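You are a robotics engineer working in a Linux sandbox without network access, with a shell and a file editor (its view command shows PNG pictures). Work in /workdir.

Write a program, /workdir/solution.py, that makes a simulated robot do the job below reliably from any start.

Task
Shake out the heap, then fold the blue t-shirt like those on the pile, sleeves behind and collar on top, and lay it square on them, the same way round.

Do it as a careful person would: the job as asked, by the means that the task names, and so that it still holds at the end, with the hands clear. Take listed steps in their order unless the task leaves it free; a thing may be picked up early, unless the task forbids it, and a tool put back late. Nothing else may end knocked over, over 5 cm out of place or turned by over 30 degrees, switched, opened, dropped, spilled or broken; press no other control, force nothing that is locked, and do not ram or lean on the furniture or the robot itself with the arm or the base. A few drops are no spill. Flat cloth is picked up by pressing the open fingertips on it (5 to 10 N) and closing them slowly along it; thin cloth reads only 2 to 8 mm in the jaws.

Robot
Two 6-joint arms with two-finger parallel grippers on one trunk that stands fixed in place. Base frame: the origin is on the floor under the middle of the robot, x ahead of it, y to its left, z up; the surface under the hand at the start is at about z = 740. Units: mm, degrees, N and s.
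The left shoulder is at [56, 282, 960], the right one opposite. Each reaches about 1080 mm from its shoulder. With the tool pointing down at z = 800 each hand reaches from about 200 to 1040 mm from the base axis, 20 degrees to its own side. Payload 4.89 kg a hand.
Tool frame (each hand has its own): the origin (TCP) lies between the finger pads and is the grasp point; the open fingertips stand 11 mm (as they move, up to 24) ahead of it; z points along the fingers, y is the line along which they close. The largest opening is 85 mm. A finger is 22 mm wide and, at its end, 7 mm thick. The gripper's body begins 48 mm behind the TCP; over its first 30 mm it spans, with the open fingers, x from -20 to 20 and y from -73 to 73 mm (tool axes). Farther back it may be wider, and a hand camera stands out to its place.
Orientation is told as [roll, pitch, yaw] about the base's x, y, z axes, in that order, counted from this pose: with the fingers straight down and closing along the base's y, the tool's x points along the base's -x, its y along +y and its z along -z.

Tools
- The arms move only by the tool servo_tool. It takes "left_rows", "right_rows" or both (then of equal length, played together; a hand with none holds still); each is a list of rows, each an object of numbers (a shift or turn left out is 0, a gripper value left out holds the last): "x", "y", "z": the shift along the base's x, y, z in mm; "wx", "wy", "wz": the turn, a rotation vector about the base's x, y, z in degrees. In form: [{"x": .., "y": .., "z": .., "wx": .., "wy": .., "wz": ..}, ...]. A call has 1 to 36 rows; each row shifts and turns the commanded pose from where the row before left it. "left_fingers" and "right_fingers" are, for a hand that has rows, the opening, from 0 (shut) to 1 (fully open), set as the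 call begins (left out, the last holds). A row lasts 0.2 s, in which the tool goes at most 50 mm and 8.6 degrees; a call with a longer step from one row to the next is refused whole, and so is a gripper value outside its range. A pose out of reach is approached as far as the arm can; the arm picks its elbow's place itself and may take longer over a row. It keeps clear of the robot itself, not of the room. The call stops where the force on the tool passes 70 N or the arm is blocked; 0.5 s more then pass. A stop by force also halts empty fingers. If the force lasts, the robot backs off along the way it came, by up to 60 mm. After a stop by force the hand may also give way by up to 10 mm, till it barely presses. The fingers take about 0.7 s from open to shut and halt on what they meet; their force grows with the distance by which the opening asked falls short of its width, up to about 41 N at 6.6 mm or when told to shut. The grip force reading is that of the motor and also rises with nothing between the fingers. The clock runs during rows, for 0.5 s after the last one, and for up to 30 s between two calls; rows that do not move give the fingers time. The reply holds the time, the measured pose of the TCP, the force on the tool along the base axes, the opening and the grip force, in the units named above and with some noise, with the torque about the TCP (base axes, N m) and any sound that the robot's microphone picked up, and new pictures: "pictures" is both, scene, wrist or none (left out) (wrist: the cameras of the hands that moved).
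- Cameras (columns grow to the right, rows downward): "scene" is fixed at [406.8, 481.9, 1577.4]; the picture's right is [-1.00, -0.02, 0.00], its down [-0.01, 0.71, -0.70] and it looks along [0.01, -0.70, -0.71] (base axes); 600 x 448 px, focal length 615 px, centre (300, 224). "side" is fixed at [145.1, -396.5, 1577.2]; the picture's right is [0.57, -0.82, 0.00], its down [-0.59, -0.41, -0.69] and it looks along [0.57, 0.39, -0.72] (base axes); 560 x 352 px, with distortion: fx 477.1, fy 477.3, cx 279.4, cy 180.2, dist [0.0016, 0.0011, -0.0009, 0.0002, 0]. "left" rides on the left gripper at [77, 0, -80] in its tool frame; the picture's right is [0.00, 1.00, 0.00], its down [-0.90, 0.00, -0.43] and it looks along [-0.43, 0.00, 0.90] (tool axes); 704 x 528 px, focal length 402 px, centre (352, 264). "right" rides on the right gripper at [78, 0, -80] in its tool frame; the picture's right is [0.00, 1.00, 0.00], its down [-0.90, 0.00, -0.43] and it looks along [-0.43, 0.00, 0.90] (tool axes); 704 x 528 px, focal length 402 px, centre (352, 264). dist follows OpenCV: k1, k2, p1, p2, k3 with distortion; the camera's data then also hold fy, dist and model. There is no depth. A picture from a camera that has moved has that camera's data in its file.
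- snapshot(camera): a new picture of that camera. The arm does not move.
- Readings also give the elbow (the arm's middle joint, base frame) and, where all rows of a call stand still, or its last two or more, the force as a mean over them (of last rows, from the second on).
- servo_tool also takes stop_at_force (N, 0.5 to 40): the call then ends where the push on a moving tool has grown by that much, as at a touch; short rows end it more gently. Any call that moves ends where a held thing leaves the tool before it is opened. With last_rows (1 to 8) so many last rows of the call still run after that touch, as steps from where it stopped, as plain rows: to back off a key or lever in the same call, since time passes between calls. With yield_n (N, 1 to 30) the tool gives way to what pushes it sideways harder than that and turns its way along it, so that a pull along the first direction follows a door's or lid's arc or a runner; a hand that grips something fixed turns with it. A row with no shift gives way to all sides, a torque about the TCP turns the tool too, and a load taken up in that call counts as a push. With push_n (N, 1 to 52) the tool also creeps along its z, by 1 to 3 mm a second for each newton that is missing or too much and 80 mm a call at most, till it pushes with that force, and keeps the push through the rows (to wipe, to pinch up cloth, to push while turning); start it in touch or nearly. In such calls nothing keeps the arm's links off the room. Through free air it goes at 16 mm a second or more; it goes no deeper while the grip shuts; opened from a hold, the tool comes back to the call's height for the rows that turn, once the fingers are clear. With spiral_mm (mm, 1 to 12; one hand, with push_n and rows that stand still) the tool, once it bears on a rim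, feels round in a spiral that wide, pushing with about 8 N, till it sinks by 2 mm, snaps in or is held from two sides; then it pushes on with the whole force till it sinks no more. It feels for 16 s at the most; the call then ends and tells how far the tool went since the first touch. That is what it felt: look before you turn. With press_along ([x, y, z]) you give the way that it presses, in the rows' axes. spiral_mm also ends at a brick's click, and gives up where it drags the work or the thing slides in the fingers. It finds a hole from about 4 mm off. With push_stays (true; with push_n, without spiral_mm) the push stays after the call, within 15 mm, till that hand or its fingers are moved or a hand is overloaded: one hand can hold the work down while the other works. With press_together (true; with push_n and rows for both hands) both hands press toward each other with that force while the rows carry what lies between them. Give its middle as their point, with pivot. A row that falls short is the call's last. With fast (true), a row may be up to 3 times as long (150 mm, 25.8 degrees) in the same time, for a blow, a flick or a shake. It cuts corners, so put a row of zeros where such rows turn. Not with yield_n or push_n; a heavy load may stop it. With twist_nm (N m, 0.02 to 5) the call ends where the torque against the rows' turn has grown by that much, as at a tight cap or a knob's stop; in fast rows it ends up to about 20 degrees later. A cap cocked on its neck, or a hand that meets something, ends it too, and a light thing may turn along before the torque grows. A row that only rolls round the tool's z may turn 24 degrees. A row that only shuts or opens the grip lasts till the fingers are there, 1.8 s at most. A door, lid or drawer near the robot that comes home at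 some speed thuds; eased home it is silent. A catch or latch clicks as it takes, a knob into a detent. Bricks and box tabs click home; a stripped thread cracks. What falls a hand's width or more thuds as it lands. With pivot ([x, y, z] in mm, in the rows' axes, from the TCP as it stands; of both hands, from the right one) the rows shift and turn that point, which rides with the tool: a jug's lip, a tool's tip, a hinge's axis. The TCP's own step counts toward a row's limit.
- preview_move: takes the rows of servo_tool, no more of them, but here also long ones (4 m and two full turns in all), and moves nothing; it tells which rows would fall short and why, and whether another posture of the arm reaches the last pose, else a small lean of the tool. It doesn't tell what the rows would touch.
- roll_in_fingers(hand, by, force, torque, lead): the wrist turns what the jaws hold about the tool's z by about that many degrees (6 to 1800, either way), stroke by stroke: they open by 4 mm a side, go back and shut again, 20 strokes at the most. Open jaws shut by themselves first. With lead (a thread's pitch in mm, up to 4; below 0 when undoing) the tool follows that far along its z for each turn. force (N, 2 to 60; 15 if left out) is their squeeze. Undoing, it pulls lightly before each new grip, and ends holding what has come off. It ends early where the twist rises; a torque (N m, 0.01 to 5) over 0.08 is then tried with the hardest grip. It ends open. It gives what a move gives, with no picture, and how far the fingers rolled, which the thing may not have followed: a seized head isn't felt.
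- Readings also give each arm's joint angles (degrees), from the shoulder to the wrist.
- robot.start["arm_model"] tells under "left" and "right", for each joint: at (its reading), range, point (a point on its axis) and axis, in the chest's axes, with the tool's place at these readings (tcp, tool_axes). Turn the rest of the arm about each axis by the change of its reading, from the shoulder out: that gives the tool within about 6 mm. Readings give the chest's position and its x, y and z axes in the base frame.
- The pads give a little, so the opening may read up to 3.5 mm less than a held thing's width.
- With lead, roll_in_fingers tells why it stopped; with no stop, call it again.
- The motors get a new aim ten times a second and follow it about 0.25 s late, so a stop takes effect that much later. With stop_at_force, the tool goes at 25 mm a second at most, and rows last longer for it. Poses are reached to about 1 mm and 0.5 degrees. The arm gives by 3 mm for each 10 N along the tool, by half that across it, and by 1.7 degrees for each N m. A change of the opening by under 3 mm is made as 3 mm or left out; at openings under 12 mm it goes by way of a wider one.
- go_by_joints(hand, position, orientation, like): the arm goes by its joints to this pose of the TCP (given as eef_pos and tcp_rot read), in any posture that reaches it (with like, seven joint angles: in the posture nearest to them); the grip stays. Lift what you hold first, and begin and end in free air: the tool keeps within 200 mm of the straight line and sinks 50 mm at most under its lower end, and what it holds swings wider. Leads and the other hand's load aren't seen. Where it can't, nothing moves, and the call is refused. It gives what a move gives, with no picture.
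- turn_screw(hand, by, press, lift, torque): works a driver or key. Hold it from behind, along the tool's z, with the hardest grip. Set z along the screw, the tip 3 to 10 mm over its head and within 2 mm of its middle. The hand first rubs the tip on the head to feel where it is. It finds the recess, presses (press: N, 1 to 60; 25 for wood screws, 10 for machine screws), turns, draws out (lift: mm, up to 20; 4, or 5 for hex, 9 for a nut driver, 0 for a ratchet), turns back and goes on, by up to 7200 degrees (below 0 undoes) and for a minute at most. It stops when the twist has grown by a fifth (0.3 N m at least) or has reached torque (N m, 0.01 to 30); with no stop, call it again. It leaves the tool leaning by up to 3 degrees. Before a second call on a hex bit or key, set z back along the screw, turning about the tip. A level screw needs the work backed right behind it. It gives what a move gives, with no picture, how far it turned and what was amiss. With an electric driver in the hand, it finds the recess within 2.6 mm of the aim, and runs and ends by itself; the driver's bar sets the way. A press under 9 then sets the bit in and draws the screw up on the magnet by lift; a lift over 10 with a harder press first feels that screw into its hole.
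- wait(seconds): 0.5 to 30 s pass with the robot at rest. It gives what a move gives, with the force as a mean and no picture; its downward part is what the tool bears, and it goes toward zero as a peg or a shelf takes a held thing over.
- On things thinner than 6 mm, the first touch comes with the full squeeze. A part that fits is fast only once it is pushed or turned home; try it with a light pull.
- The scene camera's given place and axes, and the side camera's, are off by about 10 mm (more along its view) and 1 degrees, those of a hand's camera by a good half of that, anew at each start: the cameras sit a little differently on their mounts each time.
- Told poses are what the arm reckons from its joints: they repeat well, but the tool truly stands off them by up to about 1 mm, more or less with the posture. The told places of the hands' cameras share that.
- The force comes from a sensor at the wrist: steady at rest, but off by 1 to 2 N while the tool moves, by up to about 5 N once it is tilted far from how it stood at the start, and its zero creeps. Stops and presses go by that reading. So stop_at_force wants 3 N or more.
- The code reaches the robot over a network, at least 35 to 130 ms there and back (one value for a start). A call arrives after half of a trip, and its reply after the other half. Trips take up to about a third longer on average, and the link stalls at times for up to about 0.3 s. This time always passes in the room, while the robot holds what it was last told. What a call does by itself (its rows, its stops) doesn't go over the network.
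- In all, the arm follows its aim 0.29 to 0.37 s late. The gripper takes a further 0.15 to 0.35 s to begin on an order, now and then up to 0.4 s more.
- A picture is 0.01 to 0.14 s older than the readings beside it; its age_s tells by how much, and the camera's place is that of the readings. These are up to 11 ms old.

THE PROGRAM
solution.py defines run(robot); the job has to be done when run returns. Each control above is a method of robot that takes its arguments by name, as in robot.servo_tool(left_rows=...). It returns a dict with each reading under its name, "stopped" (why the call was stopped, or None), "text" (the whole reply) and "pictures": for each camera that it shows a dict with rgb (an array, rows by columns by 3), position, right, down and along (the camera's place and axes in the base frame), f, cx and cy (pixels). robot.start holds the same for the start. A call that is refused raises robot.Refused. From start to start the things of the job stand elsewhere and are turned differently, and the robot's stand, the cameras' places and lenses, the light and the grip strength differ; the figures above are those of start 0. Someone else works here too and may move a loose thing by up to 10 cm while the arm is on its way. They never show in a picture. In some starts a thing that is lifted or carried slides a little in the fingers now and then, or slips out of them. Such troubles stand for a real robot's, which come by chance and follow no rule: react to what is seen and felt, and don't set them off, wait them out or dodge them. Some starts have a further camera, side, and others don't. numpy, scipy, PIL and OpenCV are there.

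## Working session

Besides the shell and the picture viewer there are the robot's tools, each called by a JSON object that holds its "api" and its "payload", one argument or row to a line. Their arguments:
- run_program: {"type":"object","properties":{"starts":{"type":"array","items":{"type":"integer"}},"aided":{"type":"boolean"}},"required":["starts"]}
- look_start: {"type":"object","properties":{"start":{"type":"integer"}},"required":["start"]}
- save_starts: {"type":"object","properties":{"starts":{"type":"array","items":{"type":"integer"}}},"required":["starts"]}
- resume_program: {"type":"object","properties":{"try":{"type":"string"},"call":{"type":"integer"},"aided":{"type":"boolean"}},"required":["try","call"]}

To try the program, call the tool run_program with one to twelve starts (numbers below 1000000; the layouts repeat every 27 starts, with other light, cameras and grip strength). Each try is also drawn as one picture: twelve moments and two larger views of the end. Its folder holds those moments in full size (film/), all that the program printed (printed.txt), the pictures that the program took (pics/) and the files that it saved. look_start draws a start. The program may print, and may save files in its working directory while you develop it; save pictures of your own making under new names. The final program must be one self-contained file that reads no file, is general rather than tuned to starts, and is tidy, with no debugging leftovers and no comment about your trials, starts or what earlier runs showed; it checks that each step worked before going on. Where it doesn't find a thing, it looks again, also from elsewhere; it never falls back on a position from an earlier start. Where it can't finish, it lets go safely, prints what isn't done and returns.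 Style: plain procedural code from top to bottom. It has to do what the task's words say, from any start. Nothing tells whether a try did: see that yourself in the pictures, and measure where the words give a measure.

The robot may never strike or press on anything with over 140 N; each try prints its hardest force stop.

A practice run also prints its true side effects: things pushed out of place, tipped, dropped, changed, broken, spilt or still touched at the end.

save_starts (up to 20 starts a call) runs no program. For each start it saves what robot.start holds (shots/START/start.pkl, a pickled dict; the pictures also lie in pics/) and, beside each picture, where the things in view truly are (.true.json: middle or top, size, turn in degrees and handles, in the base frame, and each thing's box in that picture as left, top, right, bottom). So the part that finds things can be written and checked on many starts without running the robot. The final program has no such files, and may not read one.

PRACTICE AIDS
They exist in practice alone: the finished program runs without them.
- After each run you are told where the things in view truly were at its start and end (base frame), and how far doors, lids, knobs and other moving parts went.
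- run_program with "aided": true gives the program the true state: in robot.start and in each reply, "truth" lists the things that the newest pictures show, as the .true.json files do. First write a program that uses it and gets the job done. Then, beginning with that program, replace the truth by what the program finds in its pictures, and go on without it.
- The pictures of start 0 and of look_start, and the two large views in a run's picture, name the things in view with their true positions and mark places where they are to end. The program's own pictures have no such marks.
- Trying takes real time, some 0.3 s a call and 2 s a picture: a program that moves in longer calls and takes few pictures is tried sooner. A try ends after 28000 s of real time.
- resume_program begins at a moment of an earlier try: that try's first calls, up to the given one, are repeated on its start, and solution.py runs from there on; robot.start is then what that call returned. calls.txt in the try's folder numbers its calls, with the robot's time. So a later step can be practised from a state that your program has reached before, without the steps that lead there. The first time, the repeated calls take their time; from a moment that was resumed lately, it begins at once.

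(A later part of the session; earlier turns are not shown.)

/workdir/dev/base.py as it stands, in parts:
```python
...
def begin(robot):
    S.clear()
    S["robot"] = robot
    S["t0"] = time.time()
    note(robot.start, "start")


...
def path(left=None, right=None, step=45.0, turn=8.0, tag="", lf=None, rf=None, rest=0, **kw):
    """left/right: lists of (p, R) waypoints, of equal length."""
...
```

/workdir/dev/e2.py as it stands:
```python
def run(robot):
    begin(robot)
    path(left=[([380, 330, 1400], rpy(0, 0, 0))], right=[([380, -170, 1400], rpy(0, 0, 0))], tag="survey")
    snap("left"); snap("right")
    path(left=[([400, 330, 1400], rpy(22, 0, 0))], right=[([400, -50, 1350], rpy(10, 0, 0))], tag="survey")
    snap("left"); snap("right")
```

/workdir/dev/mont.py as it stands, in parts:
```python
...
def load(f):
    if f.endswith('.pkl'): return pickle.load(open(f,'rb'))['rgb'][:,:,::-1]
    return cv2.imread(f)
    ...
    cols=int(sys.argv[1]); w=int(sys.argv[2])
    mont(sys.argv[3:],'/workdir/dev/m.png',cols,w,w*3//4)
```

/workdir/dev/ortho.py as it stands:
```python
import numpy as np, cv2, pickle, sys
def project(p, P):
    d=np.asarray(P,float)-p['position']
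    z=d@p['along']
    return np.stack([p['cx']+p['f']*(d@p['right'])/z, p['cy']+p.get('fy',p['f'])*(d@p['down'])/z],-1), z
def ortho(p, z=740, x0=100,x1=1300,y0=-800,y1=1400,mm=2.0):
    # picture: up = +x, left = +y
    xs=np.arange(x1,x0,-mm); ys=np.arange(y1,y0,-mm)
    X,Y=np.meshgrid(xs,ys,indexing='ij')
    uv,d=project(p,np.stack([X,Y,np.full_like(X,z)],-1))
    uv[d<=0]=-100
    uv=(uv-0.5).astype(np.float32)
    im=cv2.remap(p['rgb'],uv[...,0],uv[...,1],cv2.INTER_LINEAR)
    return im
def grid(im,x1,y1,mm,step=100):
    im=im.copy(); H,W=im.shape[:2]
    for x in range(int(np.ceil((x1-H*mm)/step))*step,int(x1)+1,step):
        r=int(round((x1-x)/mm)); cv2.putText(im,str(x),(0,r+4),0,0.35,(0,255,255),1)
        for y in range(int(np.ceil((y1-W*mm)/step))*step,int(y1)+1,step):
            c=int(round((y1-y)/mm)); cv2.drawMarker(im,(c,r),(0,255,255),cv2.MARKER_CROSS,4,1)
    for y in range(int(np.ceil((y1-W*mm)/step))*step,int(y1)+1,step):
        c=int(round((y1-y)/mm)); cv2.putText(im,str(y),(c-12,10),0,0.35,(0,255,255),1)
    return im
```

{"api": "run_program", "payload": {
  "starts": [1,2,3,4,5,6,7,8,9,10,11,12]
}}

```text
start 1: the program ran to its end; ended at 4 s after 6 calls; force stops 0; side effects: none; picture: runs/005_start1/film.png
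truly, at the start (base frame, mm): blue t-shirt middle [535.0, -175.0, 784.0], its own corners (two of the hem, then the upper outer ends) [[441.0, -185.0, 745.0], [546.0, -155.0, 742.0], [457.0, -304.0, 752.0], [466.0, -115.0, 741.0]], the middle of its top edge [647.0, -205.0, 744.0], 12% lying open; folded blue t-shirt middle [477.0, 382.0, 769.0], turned -91.0 degrees; folded blue t-shirt middle [493.0, 384.0, 749.0], turned -94.0 degrees
truly, at the end (base frame, mm): blue t-shirt middle [535.0, -175.0, 784.0], its own corners (two of the hem, then the upper outer ends) [[441.0, -185.0, 745.0], [546.0, -155.0, 742.0], [457.0, -304.0, 752.0], [466.0, -115.0, 741.0]], the middle of its top edge [647.0, -205.0, 744.0], 12% lying open
1 start t=0.0 real=0 stop: None
     left [546.1, 126.4, 1059.2] [0.0, 0.0, 0.0] F [0.0, 0.0, 0.0] w 85.1 0.0 [17.5, 9.2, 0.0, 92.4, 101.5, 90.0, 17.5]
     right [519.1, -342.2, 1048.3] [0.0, 0.0, -0.1] F [0.0, 0.0, 0.0] w 85.1 0.0 [-7.1, -4.7, 0.0, 108.5, 103.8, 90.0, -7.0]
2 survey t=2.7 real=1 stop: None
     left [379.7, 330.0, 1399.9] [-0.1, -0.2, 0.0] F [-0.1, 0.4, 0.3] w 85.1 0.1 [-8.2, -11.7, 0.0, 59.1, 47.6, 89.9, -8.1]
     right [379.9, -170.2, 1400.2] [0.0, -0.2, -0.1] F [0.6, -0.9, -1.2] w 85.1 0.1 [18.8, -1.9, 0.0, 50.9, 49.2, 90.1, 18.8]
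snap left None real=2 []
snap right None real=3 []
3 survey t=4.1 real=3 stop: None
     left [400.1, 330.6, 1400.7] [22.1, 0.1, 0.1] F [-0.2, -0.3, 0.2] w 85.1 0.0 [7.6, -5.6, 0.0, 56.5, 47.6, 111.9, 8.3]
     right [399.3, -50.1, 1349.9] [9.8, 0.2, -0.1] F [-1.1, -1.1, -0.7] w 85.1 0.1 [27.6, 2.0, 0.0, 58.0, 64.4, 81.2, 28.0]
snap left None real=4 []
snap right None real=4 []

start 2: the program ran to its end; ended at 5 s after 6 calls; force stops 0; side effects: none; picture: runs/005_start2/film.png
truly, at the start (base frame, mm): blue t-shirt middle [673.0, -238.0, 784.0], its own corners (two of the hem, then the upper outer ends) [[581.0, -260.0, 745.0], [681.0, -218.0, 742.0], [611.0, -377.0, 752.0], [597.0, -188.0, 741.0]], the middle of its top edge [787.0, -255.0, 744.0], 12% lying open; folded blue t-shirt middle [709.0, 338.0, 769.0], turned -100.0 degrees; folded blue t-shirt middle [725.0, 340.0, 749.0], turned -103.0 degrees
truly, at the end (base frame, mm): blue t-shirt middle [673.0, -238.0, 784.0], its own corners (two of the hem, then the upper outer ends) [[581.0, -260.0, 745.0], [681.0, -218.0, 742.0], [611.0, -377.0, 752.0], [597.0, -188.0, 741.0]], the middle of its top edge [787.0, -255.0, 744.0], 12% lying open
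1 start t=0.0 real=0 stop: None
     left [551.8, 96.7, 1067.5] [0.0, 0.0, 0.0] F [0.0, 0.0, 0.0] w 85.2 0.1 [20.2, 11.8, 0.0, 87.9, 99.7, 90.0, 20.2]
     right [581.4, -537.4, 1044.7] [-0.2, -0.1, 0.2] F [0.0, 0.0, 0.0] w 85.2 0.1 [-27.2, 5.0, 0.0, 99.3, 104.5, 90.2, -27.3]
2 survey t=3.3 real=1 stop: None
     left [380.6, 328.3, 1400.1] [-0.1, -0.1, 0.0] F [1.0, -0.4, 0.5] w 85.2 0.1 [-7.8, -11.4, 0.0, 58.8, 47.5, 89.9, -7.8]
     right [379.7, -169.6, 1399.5] [-0.1, -0.1, 0.1] F [0.5, -0.1, -0.5] w 85.2 0.1 [18.9, -1.8, 0.0, 50.9, 49.2, 90.1, 18.7]
snap left None real=2 []
snap right None real=2 []
3 survey t=4.8 real=3 stop: None
     left [400.3, 331.0, 1400.7] [22.2, 0.1, 0.2] F [1.1, 0.2, 1.1] w 85.2 0.1 [7.6, -5.7, 0.0, 56.6, 47.7, 112.0, 8.4]
     right [400.1, -49.6, 1350.1] [9.8, 0.4, -0.3] F [1.0, 0.2, -0.3] w 85.2 0.1 [27.6, 2.1, 0.0, 57.8, 64.2, 81.2, 28.2]
snap left None real=4 []
snap right None real=4 []

start 3: the program ran to its end; ended at 5 s after 6 calls; force stops 0; side effects: none; picture: runs/005_start3/film.png
truly, at the start (base frame, mm): blue t-shirt middle [687.0, -4.0, 784.0], its own corners (two of the hem, then the upper outer ends) [[593.0, 3.0, 744.0], [700.0, 13.0, 742.0], [586.0, -118.0, 752.0], [629.0, 66.0, 741.0]], the middle of its top edge [791.0, -55.0, 744.0], 12% lying open; folded blue t-shirt middle [621.0, 598.0, 769.0], turned -91.0 degrees; folded blue t-shirt middle [638.0, 599.0, 749.0], turned -94.0 degrees
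truly, at the end (base frame, mm): blue t-shirt middle [687.0, -4.0, 784.0], its own corners (two of the hem, then the upper outer ends) [[593.0, 3.0, 744.0], [700.0, 13.0, 742.0], [586.0, -118.0, 752.0], [629.0, 66.0, 741.0]], the middle of its top edge [791.0, -55.0, 744.0], 12% lying open
1 start t=0.0 real=0 stop: None
     left [704.2, 391.8, 1022.2] [-0.1, 0.0, 0.0] F [0.0, 0.0, 0.0] w 85.3 0.1 [-9.5, 20.6, 0.0, 83.1, 103.8, 89.9, -9.5]
     right [512.6, -226.9, 1120.8] [0.0, -0.1, 0.0] F [0.0, 0.0, 0.0] w 85.3 0.0 [7.3, -2.4, 0.0, 95.6, 93.3, 90.0, 7.3]
2 survey t=3.2 real=1 stop: None
     left [380.3, 329.2, 1399.8] [0.0, -0.2, 0.0] F [-0.1, 0.1, -0.9] w 85.3 0.2 [-8.0, -11.6, 0.0, 59.0, 47.7, 90.0, -7.9]
     right [379.4, -170.0, 1400.3] [0.0, -0.1, 0.0] F [-0.1, -0.6, -0.2] w 85.3 0.0 [18.8, -1.8, 0.0, 50.7, 49.1, 90.1, 18.8]
snap left None real=2 []
snap right None real=3 []
3 survey t=4.8 real=3 stop: None
     left [399.6, 330.1, 1400.9] [22.2, -0.1, 0.2] F [-0.1, 0.5, 0.5] w 85.3 0.0 [7.7, -5.8, 0.0, 56.6, 47.7, 112.0, 8.5]
     right [399.8, -50.9, 1350.2] [9.7, 0.0, 0.0] F [-0.5, -0.4, 1.1] w 85.3 0.1 [27.5, 1.9, 0.0, 58.1, 64.5, 81.4, 27.9]
snap left None real=4 []
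snap right None real=4 []

start 4: the program ran to its end; ended at 4 s after 6 calls; force stops 0; side effects: none; picture: runs/005_start4/film.png
truly, at the start (base frame, mm): blue t-shirt middle [790.0, 67.0, 784.0], its own corners (two of the hem, then the upper outer ends) [[695.0, 62.0, 745.0], [801.0, 86.0, 742.0], [704.0, -58.0, 752.0], [724.0, 130.0, 741.0]], the middle of its top edge [899.0, 30.0, 744.0], 12% lying open
truly, at the end (base frame, mm): blue t-shirt middle [790.0, 67.0, 784.0], its own corners (two of the hem, then the upper outer ends) [[695.0, 62.0, 745.0], [801.0, 86.0, 742.0], [704.0, -58.0, 752.0], [724.0, 130.0, 741.0]], the middle of its top edge [899.0, 30.0, 744.0], 12% lying open
1 start t=0.0 real=0 stop: None
     left [552.0, 382.3, 1048.9] [0.0, 0.0, 0.0] F [0.0, 0.0, 0.0] w 85.1 0.0 [-11.4, -0.7, 0.0, 104.6, 103.9, 90.0, -11.4]
     right [542.4, -141.5, 1060.4] [0.0, 0.0, 0.0] F [0.0, 0.0, 0.0] w 85.1 0.0 [16.1, 7.7, 0.0, 93.9, 101.6, 90.0, 16.1]
2 survey t=2.5 real=1 stop: None
     left [380.1, 330.0, 1399.8] [0.1, -0.3, 0.0] F [-0.3, 0.3, -0.4] w 85.1 0.0 [-8.0, -11.6, 0.0, 59.1, 47.7, 90.0, -8.0]
     right [380.4, -170.6, 1399.0] [0.0, -0.2, 0.0] F [-0.2, 0.3, -0.4] w 85.1 0.1 [18.7, -2.0, 0.0, 51.2, 49.5, 90.0, 18.7]
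snap left None real=2 []
snap right None real=3 []
3 survey t=4.2 real=3 stop: None
     left [400.0, 329.6, 1400.5] [22.0, 0.2, 0.2] F [-0.9, 0.4, -0.5] w 85.1 0.0 [7.6, -5.6, 0.0, 56.4, 47.5, 111.8, 8.4]
     right [399.2, -50.0, 1350.8] [9.7, 0.1, 0.0] F [0.0, 0.0, 0.5] w 85.1 0.0 [27.6, 2.1, 0.0, 57.8, 64.3, 81.3, 28.0]
snap left None real=4 []
snap right None real=5 []

start 5: the program ran to its end; ended at 5 s after 6 calls; force stops 0; side effects: none; picture: runs/005_start5/film.png
truly, at the start (base frame, mm): blue t-shirt middle [687.0, -184.0, 784.0], its own corners (two of the hem, then the upper outer ends) [[593.0, -173.0, 744.0], [701.0, -167.0, 742.0], [582.0, -293.0, 752.0], [632.0, -111.0, 741.0]], the middle of its top edge [789.0, -238.0, 744.0], 12% lying open; folded blue t-shirt middle [736.0, 370.0, 769.0], turned -83.0 degrees; folded blue t-shirt middle [751.0, 383.0, 749.0], turned -85.0 degrees
truly, at the end (base frame, mm): blue t-shirt middle [687.0, -184.0, 784.0], its own corners (two of the hem, then the upper outer ends) [[593.0, -173.0, 744.0], [701.0, -167.0, 742.0], [582.0, -293.0, 752.0], [632.0, -111.0, 741.0]], the middle of its top edge [789.0, -238.0, 744.0], 12% lying open
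1 start t=0.0 real=0 stop: None
     left [541.8, 142.7, 1066.9] [0.0, 0.0, 0.0] F [0.0, 0.0, 0.0] w 85.2 0.0 [16.0, 7.3, 0.0, 93.3, 100.7, 90.0, 15.9]
     right [479.8, -289.5, 1117.0] [0.0, 0.0, 0.0] F [0.0, 0.0, 0.0] w 85.2 0.0 [-0.5, -9.9, 0.0, 102.8, 92.9, 90.0, -0.5]
2 survey t=2.8 real=1 stop: None
     left [379.8, 329.6, 1400.1] [-0.1, -0.2, 0.0] F [0.7, 0.4, -0.2] w 85.2 0.0 [-8.1, -11.6, 0.0, 59.0, 47.6, 89.8, -8.1]
     right [379.3, -170.5, 1400.1] [0.0, -0.2, 0.0] F [-0.1, 0.3, -0.6] w 85.2 0.1 [18.7, -1.9, 0.0, 50.9, 49.2, 90.1, 18.7]
snap left None real=2 []
snap right None real=3 []
3 survey t=4.3 real=3 stop: None
     left [400.1, 329.5, 1400.3] [21.9, 0.0, 0.2] F [0.4, 0.5, 0.0] w 85.2 0.1 [7.6, -5.8, 0.0, 56.6, 47.7, 111.7, 8.4]
     right [399.9, -50.4, 1350.0] [9.7, 0.3, 0.0] F [0.5, 1.5, -0.3] w 85.2 0.0 [27.5, 2.2, 0.0, 57.7, 64.1, 81.3, 27.8]
snap left None real=4 []
snap right None real=5 []

start 6: the program ran to its end; ended at 4 s after 6 calls; force stops 0; side effects: none; picture: runs/005_start6/film.png
truly, at the start (base frame, mm): blue t-shirt middle [581.0, 135.0, 784.0], its own corners (two of the hem, then the upper outer ends) [[486.0, 131.0, 745.0], [592.0, 154.0, 742.0], [495.0, 10.0, 752.0], [515.0, 198.0, 741.0]], the middle of its top edge [690.0, 98.0, 744.0], 12% lying open; folded blue t-shirt middle [630.0, 691.0, 769.0], turned -93.0 degrees
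truly, at the end (base frame, mm): blue t-shirt middle [581.0, 135.0, 784.0], its own corners (two of the hem, then the upper outer ends) [[486.0, 131.0, 745.0], [592.0, 154.0, 742.0], [495.0, 10.0, 752.0], [515.0, 198.0, 741.0]], the middle of its top edge [690.0, 98.0, 744.0], 12% lying open
1 start t=0.0 real=0 stop: None
     left [536.5, 387.0, 1082.5] [0.0, 0.0, 0.0] F [0.0, 0.0, 0.0] w 85.2 0.0 [-12.4, -3.9, 0.0, 102.6, 98.7, 90.0, -12.4]
     right [470.8, -58.2, 1118.2] [0.1, -0.1, 0.0] F [0.0, 0.0, 0.0] w 85.2 0.1 [27.2, 5.3, 0.0, 88.1, 93.4, 90.0, 27.2]
2 survey t=2.4 real=1 stop: None
     left [379.3, 330.3, 1399.8] [0.1, -0.2, 0.0] F [0.0, 0.5, 0.4] w 85.2 0.1 [-8.1, -11.7, 0.0, 59.1, 47.6, 90.1, -8.1]
     right [379.3, -169.9, 1399.6] [0.2, -0.2, 0.0] F [0.6, -0.4, -0.4] w 85.2 0.0 [18.7, -2.1, 0.0, 51.2, 49.5, 89.9, 18.7]
snap left None real=2 []
snap right None real=3 []
3 survey t=3.9 real=4 stop: None
     left [400.5, 330.1, 1400.5] [21.8, 0.1, 0.2] F [-0.3, 0.0, -0.7] w 85.2 0.1 [7.4, -5.6, 0.0, 56.4, 47.6, 111.6, 8.2]
     right [400.0, -49.9, 1350.6] [9.5, 0.1, 0.0] F [0.0, -0.5, 0.5] w 85.2 0.1 [27.7, 2.2, 0.0, 57.6, 64.1, 81.5, 28.0]
snap left None real=4 []
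snap right None real=5 []

start 7: the program ran to its end; ended at 4 s after 6 calls; force stops 0; side effects: none; picture: runs/005_start7/film.png
truly, at the start (base frame, mm): blue t-shirt middle [561.0, 463.0, 784.0], its own corners (two of the hem, then the upper outer ends) [[468.0, 480.0, 744.0], [576.0, 479.0, 742.0], [449.0, 360.0, 752.0], [511.0, 539.0, 741.0]], the middle of its top edge [659.0, 402.0, 744.0], 12% lying open
truly, at the end (base frame, mm): blue t-shirt middle [561.0, 463.0, 784.0], its own corners (two of the hem, then the upper outer ends) [[468.0, 480.0, 744.0], [576.0, 479.0, 742.0], [449.0, 360.0, 752.0], [511.0, 539.0, 741.0]], the middle of its top edge [659.0, 402.0, 744.0], 12% lying open
1 start t=0.0 real=0 stop: None
     left [369.5, 536.4, 1018.7] [0.0, 0.0, 0.0] F [0.0, 0.0, 0.0] w 85.2 0.2 [-44.5, -25.2, 0.0, 127.5, 102.4, 90.0, -44.6]
     right [559.5, 38.5, 1021.6] [0.1, -0.1, -0.1] F [0.0, 0.0, 0.0] w 85.2 0.0 [31.1, 25.2, 0.0, 76.8, 102.1, 90.0, 31.2]
2 survey t=2.9 real=1 stop: None
     left [380.4, 329.4, 1400.6] [0.2, -0.2, 0.0] F [0.6, -0.4, 0.8] w 85.2 0.2 [-7.8, -11.4, 0.0, 58.8, 47.6, 90.1, -7.8]
     right [380.4, -170.6, 1400.1] [0.2, -0.3, -0.1] F [-0.5, -0.3, 0.1] w 85.2 0.0 [18.6, -2.0, 0.0, 51.2, 49.5, 89.9, 18.6]
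snap left None real=2 []
snap right None real=3 []
3 survey t=4.3 real=4 stop: None
     left [400.0, 329.9, 1399.9] [21.7, 0.1, 0.1] F [0.4, -1.7, 1.3] w 85.2 0.0 [7.4, -5.8, 0.0, 56.7, 47.8, 111.5, 8.1]
     right [399.3, -49.9, 1349.8] [9.9, 0.4, 0.0] F [0.0, -0.3, 0.1] w 85.2 0.0 [27.5, 2.0, 0.0, 58.0, 64.3, 81.1, 27.8]
snap left None real=4 []
snap right None real=5 []

start 8: the program ran to its end; ended at 4 s after 6 calls; force stops 0; side effects: none; picture: runs/005_start8/film.png
truly, at the start (base frame, mm): blue t-shirt middle [676.0, 295.0, 784.0], its own corners (two of the hem, then the upper outer ends) [[582.0, 300.0, 744.0], [689.0, 312.0, 742.0], [578.0, 179.0, 752.0], [616.0, 364.0, 741.0]], the middle of its top edge [781.0, 247.0, 744.0], 12% lying open
truly, at the end (base frame, mm): blue t-shirt middle [676.0, 295.0, 784.0], its own corners (two of the hem, then the upper outer ends) [[582.0, 300.0, 744.0], [689.0, 312.0, 742.0], [578.0, 179.0, 752.0], [616.0, 364.0, 741.0]], the middle of its top edge [781.0, 247.0, 744.0], 12% lying open
1 start t=0.0 real=0 stop: None
     left [474.8, 488.9, 1095.8] [0.1, 0.0, 0.0] F [0.0, 0.0, 0.0] w 85.1 0.1 [-27.9, -12.4, 0.0, 107.9, 95.5, 90.1, -28.0]
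     right [473.4, 29.8, 1124.8] [0.0, 0.0, 0.0] F [0.0, 0.0, 0.0] w 85.1 0.1 [34.7, 14.2, 0.0, 76.6, 90.8, 90.0, 34.7]
2 survey t=2.4 real=1 stop: None
     left [379.8, 330.0, 1399.3] [0.3, -0.2, 0.0] F [0.1, 0.2, 0.1] w 85.1 0.1 [-7.8, -11.7, 0.0, 59.2, 47.8, 90.2, -7.9]
     right [380.3, -170.3, 1399.8] [0.2, -0.2, 0.0] F [0.6, 0.7, -0.5] w 85.1 0.1 [18.6, -1.9, 0.0, 51.0, 49.3, 89.9, 18.6]
snap left None real=2 []
snap right None real=3 []
3 survey t=3.8 real=4 stop: None
     left [400.1, 330.2, 1400.8] [21.7, 0.0, 0.1] F [0.1, 0.0, -1.0] w 85.1 0.1 [7.4, -5.8, 0.0, 56.6, 47.7, 111.5, 8.1]
     right [399.4, -50.3, 1350.3] [9.4, 0.2, 0.0] F [0.7, 0.5, -0.7] w 85.1 0.0 [27.7, 2.1, 0.0, 57.7, 64.1, 81.6, 28.0]
snap left None real=5 []
snap right None real=5 []

start 9: the program ran to its end; ended at 5 s after 6 calls; force stops 0; side effects: none; picture: runs/005_start9/film.png
truly, at the start (base frame, mm): blue t-shirt middle [552.0, -143.0, 784.0], its own corners (two of the hem, then the upper outer ends) [[459.0, -125.0, 745.0], [568.0, -127.0, 742.0], [440.0, -245.0, 752.0], [503.0, -66.0, 741.0]], the middle of its top edge [650.0, -204.0, 744.0], 12% lying open; folded blue t-shirt middle [607.0, 440.0, 769.0], turned -85.0 degrees
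truly, at the end (base frame, mm): blue t-shirt middle [552.0, -143.0, 784.0], its own corners (two of the hem, then the upper outer ends) [[459.0, -125.0, 745.0], [568.0, -127.0, 742.0], [440.0, -245.0, 752.0], [503.0, -66.0, 741.0]], the middle of its top edge [650.0, -204.0, 744.0], 12% lying open
1 start t=0.0 real=0 stop: None
     left [534.2, 170.9, 1108.7] [0.0, -0.1, 0.1] F [0.0, 0.0, 0.0] w 85.1 0.0 [13.3, 3.8, 0.0, 91.1, 94.9, 90.1, 13.3]
     right [592.1, -338.6, 1102.8] [0.0, -0.1, 0.1] F [0.0, 0.0, 0.0] w 85.1 0.1 [-5.7, 4.2, 0.0, 91.5, 95.8, 90.0, -5.8]
2 survey t=2.5 real=1 stop: None
     left [380.7, 329.7, 1400.0] [0.0, -0.2, 0.1] F [0.3, -0.5, 0.3] w 85.1 0.1 [-8.0, -11.5, 0.0, 58.9, 47.6, 89.9, -7.9]
     right [380.0, -170.2, 1400.1] [-0.1, -0.3, 0.1] F [0.0, -0.1, -0.3] w 85.1 0.0 [18.8, -1.9, 0.0, 50.9, 49.3, 90.2, 18.7]
snap left None real=2 []
snap right None real=2 []
3 survey t=4.2 real=3 stop: None
     left [399.2, 330.1, 1400.5] [22.0, 0.3, 0.1] F [1.2, 0.1, 0.4] w 85.1 0.1 [7.6, -5.7, 0.0, 56.4, 47.4, 111.8, 8.2]
     right [399.6, -50.2, 1350.0] [9.7, 0.5, 0.1] F [-0.2, -0.5, 0.2] w 85.1 0.0 [27.5, 2.2, 0.0, 57.6, 63.9, 81.2, 27.8]
snap left None real=4 []
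snap right None real=4 []

start 10: the program ran to its end; ended at 5 s after 6 calls; force stops 0; side effects: none; picture: runs/005_start10/film.png
truly, at the start (base frame, mm): blue t-shirt middle [670.0, -36.0, 784.0], its own corners (two of the hem, then the upper outer ends) [[577.0, -50.0, 744.0], [680.0, -16.0, 742.0], [598.0, -169.0, 752.0], [598.0, 20.0, 741.0]], the middle of its top edge [783.0, -61.0, 744.0], 12% lying open
truly, at the end (base frame, mm): blue t-shirt middle [670.0, -36.0, 784.0], its own corners (two of the hem, then the upper outer ends) [[577.0, -50.0, 744.0], [680.0, -16.0, 742.0], [598.0, -169.0, 752.0], [598.0, 20.0, 741.0]], the middle of its top edge [783.0, -61.0, 744.0], 12% lying open
1 start t=0.0 real=0 stop: None
     left [563.7, 227.5, 1104.3] [0.0, 0.0, -0.1] F [0.0, 0.0, 0.0] w 85.1 0.3 [6.5, 4.3, 0.0, 91.2, 95.5, 90.0, 6.4]
     right [636.8, -236.1, 1064.2] [0.0, 0.0, 0.0] F [0.0, 0.0, 0.0] w 85.1 0.0 [4.9, 14.1, 0.0, 85.5, 99.7, 90.0, 4.9]
2 survey t=2.7 real=1 stop: None
     left [379.9, 329.7, 1399.9] [-0.1, -0.2, -0.1] F [-0.6, 0.0, -0.5] w 85.1 0.2 [-8.1, -11.6, 0.0, 59.0, 47.6, 89.9, -8.1]
     right [379.8, -170.1, 1400.6] [0.0, -0.3, 0.0] F [0.7, -0.1, -0.5] w 85.1 0.2 [18.8, -1.9, 0.0, 50.8, 49.2, 90.1, 18.8]
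snap left None real=2 []
snap right None real=2 []
3 survey t=4.3 real=3 stop: None
     left [400.1, 330.1, 1400.4] [22.2, 0.1, 0.1] F [-0.3, 1.2, -0.7] w 85.1 0.1 [7.7, -5.7, 0.0, 56.6, 47.6, 111.9, 8.3]
     right [399.6, -49.8, 1350.0] [9.5, 0.3, 0.0] F [0.4, -0.1, -0.1] w 85.1 0.2 [27.7, 2.2, 0.0, 57.7, 64.1, 81.5, 28.0]
snap left None real=4 []
snap right None real=4 []

start 11: the program ran to its end; ended at 5 s after 6 calls; force stops 0; side effects: none; picture: runs/005_start11/film.png
truly, at the start (base frame, mm): blue t-shirt middle [757.0, -62.0, 784.0], its own corners (two of the hem, then the upper outer ends) [[663.0, -75.0, 744.0], [766.0, -42.0, 742.0], [683.0, -194.0, 752.0], [685.0, -5.0, 741.0]], the middle of its top edge [869.0, -89.0, 744.0], 12% lying open; folded blue t-shirt middle [713.0, 455.0, 769.0], turned -98.0 degrees; folded blue t-shirt middle [729.0, 454.0, 749.0], turned -101.0 degrees
truly, at the end (base frame, mm): blue t-shirt middle [757.0, -62.0, 784.0], its own corners (two of the hem, then the upper outer ends) [[663.0, -75.0, 744.0], [766.0, -42.0, 742.0], [683.0, -194.0, 752.0], [685.0, -5.0, 741.0]], the middle of its top edge [869.0, -89.0, 744.0], 12% lying open
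1 start t=0.0 real=0 stop: None
     left [616.8, 245.2, 1024.6] [0.0, 0.0, 0.0] F [0.0, 0.0, 0.0] w 85.3 0.1 [4.1, 12.4, 0.0, 93.7, 106.1, 90.0, 4.1]
     right [508.2, -236.0, 1105.0] [0.0, 0.0, 0.1] F [0.0, 0.0, 0.0] w 85.3 0.0 [6.2, -3.3, 0.0, 98.8, 95.5, 90.0, 6.1]
2 survey t=2.9 real=1 stop: None
     left [380.8, 330.0, 1399.7] [0.0, -0.2, 0.0] F [0.1, -0.2, 0.3] w 85.3 0.1 [-8.1, -11.6, 0.0, 59.1, 47.7, 89.9, -8.1]
     right [379.6, -170.1, 1399.0] [0.0, -0.1, 0.1] F [0.6, 0.4, -0.4] w 85.3 0.0 [18.8, -1.9, 0.0, 51.1, 49.3, 90.1, 18.7]
snap left None real=2 []
snap right None real=3 []
3 survey t=4.5 real=4 stop: None
     left [399.9, 330.3, 1399.4] [21.9, 0.3, 0.2] F [-0.5, -0.2, 0.2] w 85.3 0.0 [7.5, -5.7, 0.0, 56.7, 47.6, 111.6, 8.3]
     right [400.2, -49.7, 1350.8] [9.8, 0.2, 0.1] F [-0.8, 0.6, -0.6] w 85.3 0.0 [27.5, 2.1, 0.0, 57.8, 64.3, 81.2, 27.8]
snap left None real=4 []
snap right None real=5 []

start 12: the program ran to its end; ended at 4 s after 6 calls; force stops 0; side effects: none; picture: runs/005_start12/film.png
truly, at the start (base frame, mm): blue t-shirt middle [760.0, 19.0, 784.0], its own corners (two of the hem, then the upper outer ends) [[669.0, 44.0, 745.0], [777.0, 33.0, 742.0], [640.0, -73.0, 752.0], [717.0, 99.0, 741.0]], the middle of its top edge [853.0, -50.0, 744.0], 12% lying open; folded blue t-shirt middle [759.0, 574.0, 769.0], turned -81.0 degrees; folded blue t-shirt middle [773.0, 590.0, 749.0], turned -84.0 degrees
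truly, at the end (base frame, mm): blue t-shirt middle [760.0, 19.0, 784.0], its own corners (two of the hem, then the upper outer ends) [[669.0, 44.0, 745.0], [777.0, 33.0, 742.0], [640.0, -73.0, 752.0], [717.0, 99.0, 741.0]], the middle of its top edge [853.0, -50.0, 744.0], 12% lying open
1 start t=0.0 real=0 stop: None
     left [604.3, 353.8, 1080.0] [0.0, 0.0, 0.0] F [0.0, 0.0, 0.0] w 85.3 0.0 [-7.2, 6.0, 0.0, 92.9, 98.9, 90.0, -7.2]
     right [527.0, -190.5, 1114.6] [0.1, 0.0, 0.0] F [0.0, 0.0, 0.0] w 85.3 0.0 [11.2, 1.6, 0.0, 92.6, 94.2, 89.9, 11.2]
2 survey t=2.5 real=1 stop: None
     left [380.3, 330.3, 1400.1] [0.0, -0.2, 0.0] F [-0.3, -0.4, -0.1] w 85.3 0.1 [-8.1, -11.6, 0.0, 59.0, 47.7, 90.0, -8.1]
     right [380.6, -170.1, 1399.1] [0.1, -0.2, 0.0] F [0.1, -0.1, -0.2] w 85.3 0.1 [18.7, -1.9, 0.0, 51.0, 49.3, 90.0, 18.6]
snap left None real=2 []
snap right None real=3 []
3 survey t=4.2 real=4 stop: None
     left [400.2, 330.0, 1400.6] [21.9, 0.2, 0.2] F [-0.6, -0.6, 0.1] w 85.3 0.2 [7.5, -5.6, 0.0, 56.3, 47.5, 111.6, 8.3]
     right [399.8, -50.2, 1350.9] [9.5, 0.2, 0.1] F [0.1, -1.1, -0.2] w 85.3 0.1 [27.7, 2.3, 0.0, 57.4, 64.0, 81.5, 27.9]
snap left None real=4 []
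snap right None real=5 []
```

```bash
ls /workdir/runs
```

```text
002_start1
004_start0
005_start1
005_start10
005_start11
005_start12
005_start2
005_start3
005_start4
005_start5
005_start6
005_start7
005_start8
005_start9
```

```bash
cd /workdir; python3 - <<'E'
s=open('dev/base.py').read()
s=s.replace('S = {}\n','''S = {}


def print(*a):
    with open("log.txt", "a") as f:
        f.write(" ".join(str(x) for x in a) + "\\n")
''')
s=s.replace('S["t0"] = time.time()','S["t0"] = time.time(); print("clock", time.time())')
open('dev/base.py','w').write(s)
E
cat dev/base.py dev/e2.py > solution.py; stat -c '%y %n' runs/005_*/v_01_left.pkl | cut -c12-19,36-
```

```text
04:01:47 runs/005_start1/v_01_left.pkl
04:02:07 runs/005_start10/v_01_left.pkl
04:01:47 runs/005_start11/v_01_left.pkl
04:01:46 runs/005_start12/v_01_left.pkl
04:02:08 runs/005_start2/v_01_left.pkl
04:02:09 runs/005_start3/v_01_left.pkl
04:02:11 runs/005_start4/v_01_left.pkl
04:01:51 runs/005_start5/v_01_left.pkl
04:01:47 runs/005_start6/v_01_left.pkl
04:02:09 runs/005_start7/v_01_left.pkl
04:01:48 runs/005_start8/v_01_left.pkl
04:02:08 runs/005_start9/v_01_left.pkl
```

{"api": "run_program", "payload": {
  "starts": [13,14,15,16,17,18,19,20,21,23,25,26]
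}}

```text
start 13: the program ran to its end; ended at 4 s after 6 calls; force stops 0; side effects: none; picture: runs/006_start13/film.png
truly, at the start (base frame, mm): blue t-shirt middle [682.0, 137.0, 784.0], its own corners (two of the hem, then the upper outer ends) [[588.0, 143.0, 744.0], [696.0, 154.0, 742.0], [583.0, 22.0, 752.0], [624.0, 207.0, 741.0]], the middle of its top edge [787.0, 87.0, 744.0], 12% lying open; folded blue t-shirt middle [639.0, 619.0, 769.0], turned -85.0 degrees
truly, at the end (base frame, mm): blue t-shirt middle [682.0, 137.0, 784.0], its own corners (two of the hem, then the upper outer ends) [[588.0, 143.0, 744.0], [696.0, 154.0, 742.0], [583.0, 22.0, 752.0], [624.0, 207.0, 741.0]], the middle of its top edge [787.0, 87.0, 744.0], 12% lying open

start 14: the program ran to its end; ended at 4 s after 6 calls; force stops 0; side effects: none; picture: runs/006_start14/film.png
truly, at the start (base frame, mm): blue t-shirt middle [477.0, 13.0, 784.0], its own corners (two of the hem, then the upper outer ends) [[387.0, 42.0, 745.0], [495.0, 26.0, 742.0], [353.0, -74.0, 752.0], [438.0, 95.0, 741.0]], the middle of its top edge [567.0, -60.0, 744.0], 12% lying open; folded blue t-shirt middle [564.0, 581.0, 769.0], turned -95.0 degrees; folded blue t-shirt middle [580.0, 578.0, 749.0], turned -98.0 degrees
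truly, at the end (base frame, mm): blue t-shirt middle [477.0, 13.0, 784.0], its own corners (two of the hem, then the upper outer ends) [[387.0, 42.0, 745.0], [495.0, 26.0, 742.0], [353.0, -74.0, 752.0], [438.0, 95.0, 741.0]], the middle of its top edge [567.0, -60.0, 744.0], 12% lying open

start 15: the program ran to its end; ended at 4 s after 6 calls; force stops 0; side effects: none; picture: runs/006_start15/film.png
truly, at the start (base frame, mm): blue t-shirt middle [769.0, -89.0, 784.0], its own corners (two of the hem, then the upper outer ends) [[676.0, -69.0, 745.0], [785.0, -73.0, 742.0], [654.0, -188.0, 752.0], [720.0, -11.0, 741.0]], the middle of its top edge [865.0, -152.0, 744.0], 12% lying open
truly, at the end (base frame, mm): blue t-shirt middle [769.0, -89.0, 784.0], its own corners (two of the hem, then the upper outer ends) [[676.0, -69.0, 745.0], [785.0, -73.0, 742.0], [654.0, -188.0, 752.0], [720.0, -11.0, 741.0]], the middle of its top edge [865.0, -152.0, 744.0], 12% lying open

start 16: the program ran to its end; ended at 4 s after 6 calls; force stops 0; side effects: none; picture: runs/006_start16/film.png
truly, at the start (base frame, mm): blue t-shirt middle [708.0, 92.0, 784.0], its own corners (two of the hem, then the upper outer ends) [[618.0, 65.0, 745.0], [715.0, 113.0, 742.0], [656.0, -50.0, 752.0], [629.0, 137.0, 741.0]], the middle of its top edge [823.0, 83.0, 744.0], 12% lying open
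truly, at the end (base frame, mm): blue t-shirt middle [708.0, 92.0, 784.0], its own corners (two of the hem, then the upper outer ends) [[618.0, 65.0, 745.0], [715.0, 113.0, 742.0], [656.0, -50.0, 752.0], [629.0, 137.0, 741.0]], the middle of its top edge [823.0, 83.0, 744.0], 12% lying open

start 17: the program ran to its end; ended at 5 s after 6 calls; force stops 0; side effects: none; picture: runs/006_start17/film.png
truly, at the start (base frame, mm): blue t-shirt middle [478.0, 286.0, 784.0], its own corners (two of the hem, then the upper outer ends) [[392.0, 247.0, 745.0], [481.0, 308.0, 742.0], [445.0, 138.0, 752.0], [393.0, 320.0, 741.0]], the middle of its top edge [593.0, 294.0, 744.0], 12% lying open
truly, at the end (base frame, mm): blue t-shirt middle [478.0, 286.0, 784.0], its own corners (two of the hem, then the upper outer ends) [[392.0, 247.0, 745.0], [481.0, 308.0, 742.0], [445.0, 138.0, 752.0], [393.0, 320.0, 741.0]], the middle of its top edge [593.0, 294.0, 744.0], 12% lying open

start 18: the program ran to its end; ended at 4 s after 6 calls; force stops 0; side effects: none; picture: runs/006_start18/film.png
truly, at the start (base frame, mm): blue t-shirt middle [769.0, -55.0, 784.0], its own corners (two of the hem, then the upper outer ends) [[677.0, -31.0, 745.0], [786.0, -40.0, 742.0], [649.0, -148.0, 752.0], [725.0, 25.0, 741.0]], the middle of its top edge [862.0, -123.0, 744.0], 12% lying open
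truly, at the end (base frame, mm): blue t-shirt middle [769.0, -55.0, 784.0], its own corners (two of the hem, then the upper outer ends) [[677.0, -31.0, 745.0], [786.0, -40.0, 742.0], [649.0, -148.0, 752.0], [725.0, 25.0, 741.0]], the middle of its top edge [862.0, -123.0, 744.0], 12% lying open

start 19: the program ran to its end; ended at 4 s after 6 calls; force stops 0; side effects: none; picture: runs/006_start19/film.png
truly, at the start (base frame, mm): blue t-shirt middle [489.0, -88.0, 784.0], its own corners (two of the hem, then the upper outer ends) [[407.0, -134.0, 745.0], [491.0, -66.0, 742.0], [469.0, -238.0, 752.0], [402.0, -61.0, 741.0]], the middle of its top edge [604.0, -72.0, 744.0], 12% lying open; folded blue t-shirt middle [543.0, 438.0, 769.0], turned -99.0 degrees; folded blue t-shirt middle [559.0, 439.0, 749.0], turned -102.0 degrees
truly, at the end (base frame, mm): blue t-shirt middle [489.0, -88.0, 784.0], its own corners (two of the hem, then the upper outer ends) [[407.0, -134.0, 745.0], [491.0, -66.0, 742.0], [469.0, -238.0, 752.0], [402.0, -61.0, 741.0]], the middle of its top edge [604.0, -72.0, 744.0], 12% lying open

start 20: the program ran to its end; ended at 5 s after 6 calls; force stops 0; side effects: none; picture: runs/006_start20/film.png
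truly, at the start (base frame, mm): blue t-shirt middle [781.0, -77.0, 784.0], its own corners (two of the hem, then the upper outer ends) [[689.0, -53.0, 745.0], [797.0, -62.0, 742.0], [662.0, -170.0, 752.0], [737.0, 3.0, 741.0]], the middle of its top edge [874.0, -145.0, 744.0], 12% lying open; folded blue t-shirt middle [738.0, 429.0, 769.0], turned -88.0 degrees; folded blue t-shirt middle [755.0, 436.0, 749.0], turned -90.0 degrees
truly, at the end (base frame, mm): blue t-shirt middle [781.0, -77.0, 784.0], its own corners (two of the hem, then the upper outer ends) [[689.0, -53.0, 745.0], [797.0, -62.0, 742.0], [662.0, -170.0, 752.0], [737.0, 3.0, 741.0]], the middle of its top edge [874.0, -145.0, 744.0], 12% lying open

start 21: the program ran to its end; ended at 4 s after 6 calls; force stops 0; side effects: none; picture: runs/006_start21/film.png
truly, at the start (base frame, mm): blue t-shirt middle [494.0, -195.0, 784.0], its own corners (two of the hem, then the upper outer ends) [[403.0, -221.0, 744.0], [501.0, -174.0, 742.0], [439.0, -337.0, 752.0], [415.0, -149.0, 741.0]], the middle of its top edge [609.0, -206.0, 744.0], 12% lying open; folded blue t-shirt middle [533.0, 332.0, 769.0], turned -84.0 degrees; folded blue t-shirt middle [547.0, 344.0, 749.0], turned -86.0 degrees
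truly, at the end (base frame, mm): blue t-shirt middle [494.0, -195.0, 784.0], its own corners (two of the hem, then the upper outer ends) [[403.0, -221.0, 744.0], [501.0, -174.0, 742.0], [439.0, -337.0, 752.0], [415.0, -149.0, 741.0]], the middle of its top edge [609.0, -206.0, 744.0], 12% lying open

start 23: the program ran to its end; ended at 4 s after 6 calls; force stops 0; side effects: none; picture: runs/006_start23/film.png
truly, at the start (base frame, mm): blue t-shirt middle [506.0, 338.0, 784.0], its own corners (two of the hem, then the upper outer ends) [[414.0, 316.0, 745.0], [514.0, 359.0, 742.0], [444.0, 200.0, 752.0], [429.0, 388.0, 741.0]], the middle of its top edge [620.0, 322.0, 744.0], 12% lying open
truly, at the end (base frame, mm): blue t-shirt middle [506.0, 338.0, 784.0], its own corners (two of the hem, then the upper outer ends) [[414.0, 316.0, 745.0], [514.0, 359.0, 742.0], [444.0, 200.0, 752.0], [429.0, 388.0, 741.0]], the middle of its top edge [620.0, 322.0, 744.0], 12% lying open

start 25: the program ran to its end; ended at 5 s after 6 calls; force stops 0; side effects: none; picture: runs/006_start25/film.png
truly, at the start (base frame, mm): blue t-shirt middle [693.0, -92.0, 784.0], its own corners (two of the hem, then the upper outer ends) [[600.0, -73.0, 744.0], [708.0, -76.0, 742.0], [579.0, -192.0, 752.0], [644.0, -14.0, 741.0]], the middle of its top edge [790.0, -155.0, 744.0], 12% lying open; folded blue t-shirt middle [785.0, 472.0, 769.0], turned -86.0 degrees; folded blue t-shirt middle [800.0, 480.0, 749.0], turned -89.0 degrees
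truly, at the end (base frame, mm): blue t-shirt middle [693.0, -92.0, 784.0], its own corners (two of the hem, then the upper outer ends) [[600.0, -73.0, 744.0], [708.0, -76.0, 742.0], [579.0, -192.0, 752.0], [644.0, -14.0, 741.0]], the middle of its top edge [790.0, -155.0, 744.0], 12% lying open

start 26: the program ran to its end; ended at 4 s after 6 calls; force stops 0; side effects: none; picture: runs/006_start26/film.png
truly, at the start (base frame, mm): blue t-shirt middle [566.0, 408.0, 784.0], its own corners (two of the hem, then the upper outer ends) [[471.0, 407.0, 744.0], [578.0, 427.0, 742.0], [477.0, 286.0, 752.0], [502.0, 473.0, 741.0]], the middle of its top edge [675.0, 368.0, 744.0], 12% lying open
truly, at the end (base frame, mm): blue t-shirt middle [566.0, 408.0, 784.0], its own corners (two of the hem, then the upper outer ends) [[471.0, 407.0, 744.0], [578.0, 427.0, 742.0], [477.0, 286.0, 752.0], [502.0, 473.0, 741.0]], the middle of its top edge [675.0, 368.0, 744.0], 12% lying open
```

```bash
cd /workdir; grep clock runs/006*/log.txt | sort -k2
```

```text
runs/006_start25/log.txt:clock 1798084974.1627493
runs/006_start21/log.txt:clock 1798084974.9062943
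runs/006_start20/log.txt:clock 1798084975.2995229
runs/006_start23/log.txt:clock 1798084975.46962
runs/006_start26/log.txt:clock 1798084975.88679
runs/006_start17/log.txt:clock 1798084976.0850055
runs/006_start16/log.txt:clock 1798084997.5697577
runs/006_start19/log.txt:clock 1798084997.6541932
runs/006_start15/log.txt:clock 1798084997.9116304
runs/006_start14/log.txt:clock 1798084998.235742
runs/006_start18/log.txt:clock 1798084999.3151171
runs/006_start13/log.txt:clock 1798084999.932957
```

```bash
cd /workdir; cat > dev/lay.py <<'E'
import sys; sys.path.insert(0,'dev')
from ortho import *
import glob
ims=[]
for s in range(27):
    d=glob.glob(f'runs/00[56]_start{s}')
    if not d: continue
    d=d[0]
    mm=4
    a=ortho(pickle.load(open(d+'/v_03_left.pkl','rb')),mm=mm,x1=1200,x0=100,y1=1300,y0=-700)
    b=ortho(pickle.load(open(d+'/v_02_right.pkl','rb')),mm=mm,x1=1200,x0=100,y1=1300,y0=-700)
    c=int((1300-150)/mm); a[:,c:]=b[:,c:]
    im=grid(a[:,:,::-1],1200,1300,mm,200); cv2.putText(im,str(s),(35,35),0,0.8,(0,0,255),2); ims.append(im)
cv2.imwrite('dev/m.png',np.vstack([np.hstack(ims[i:i+4]) for i in range(0,24,4)]))
E
python3 dev/lay.py
```

```text
(no output)
```

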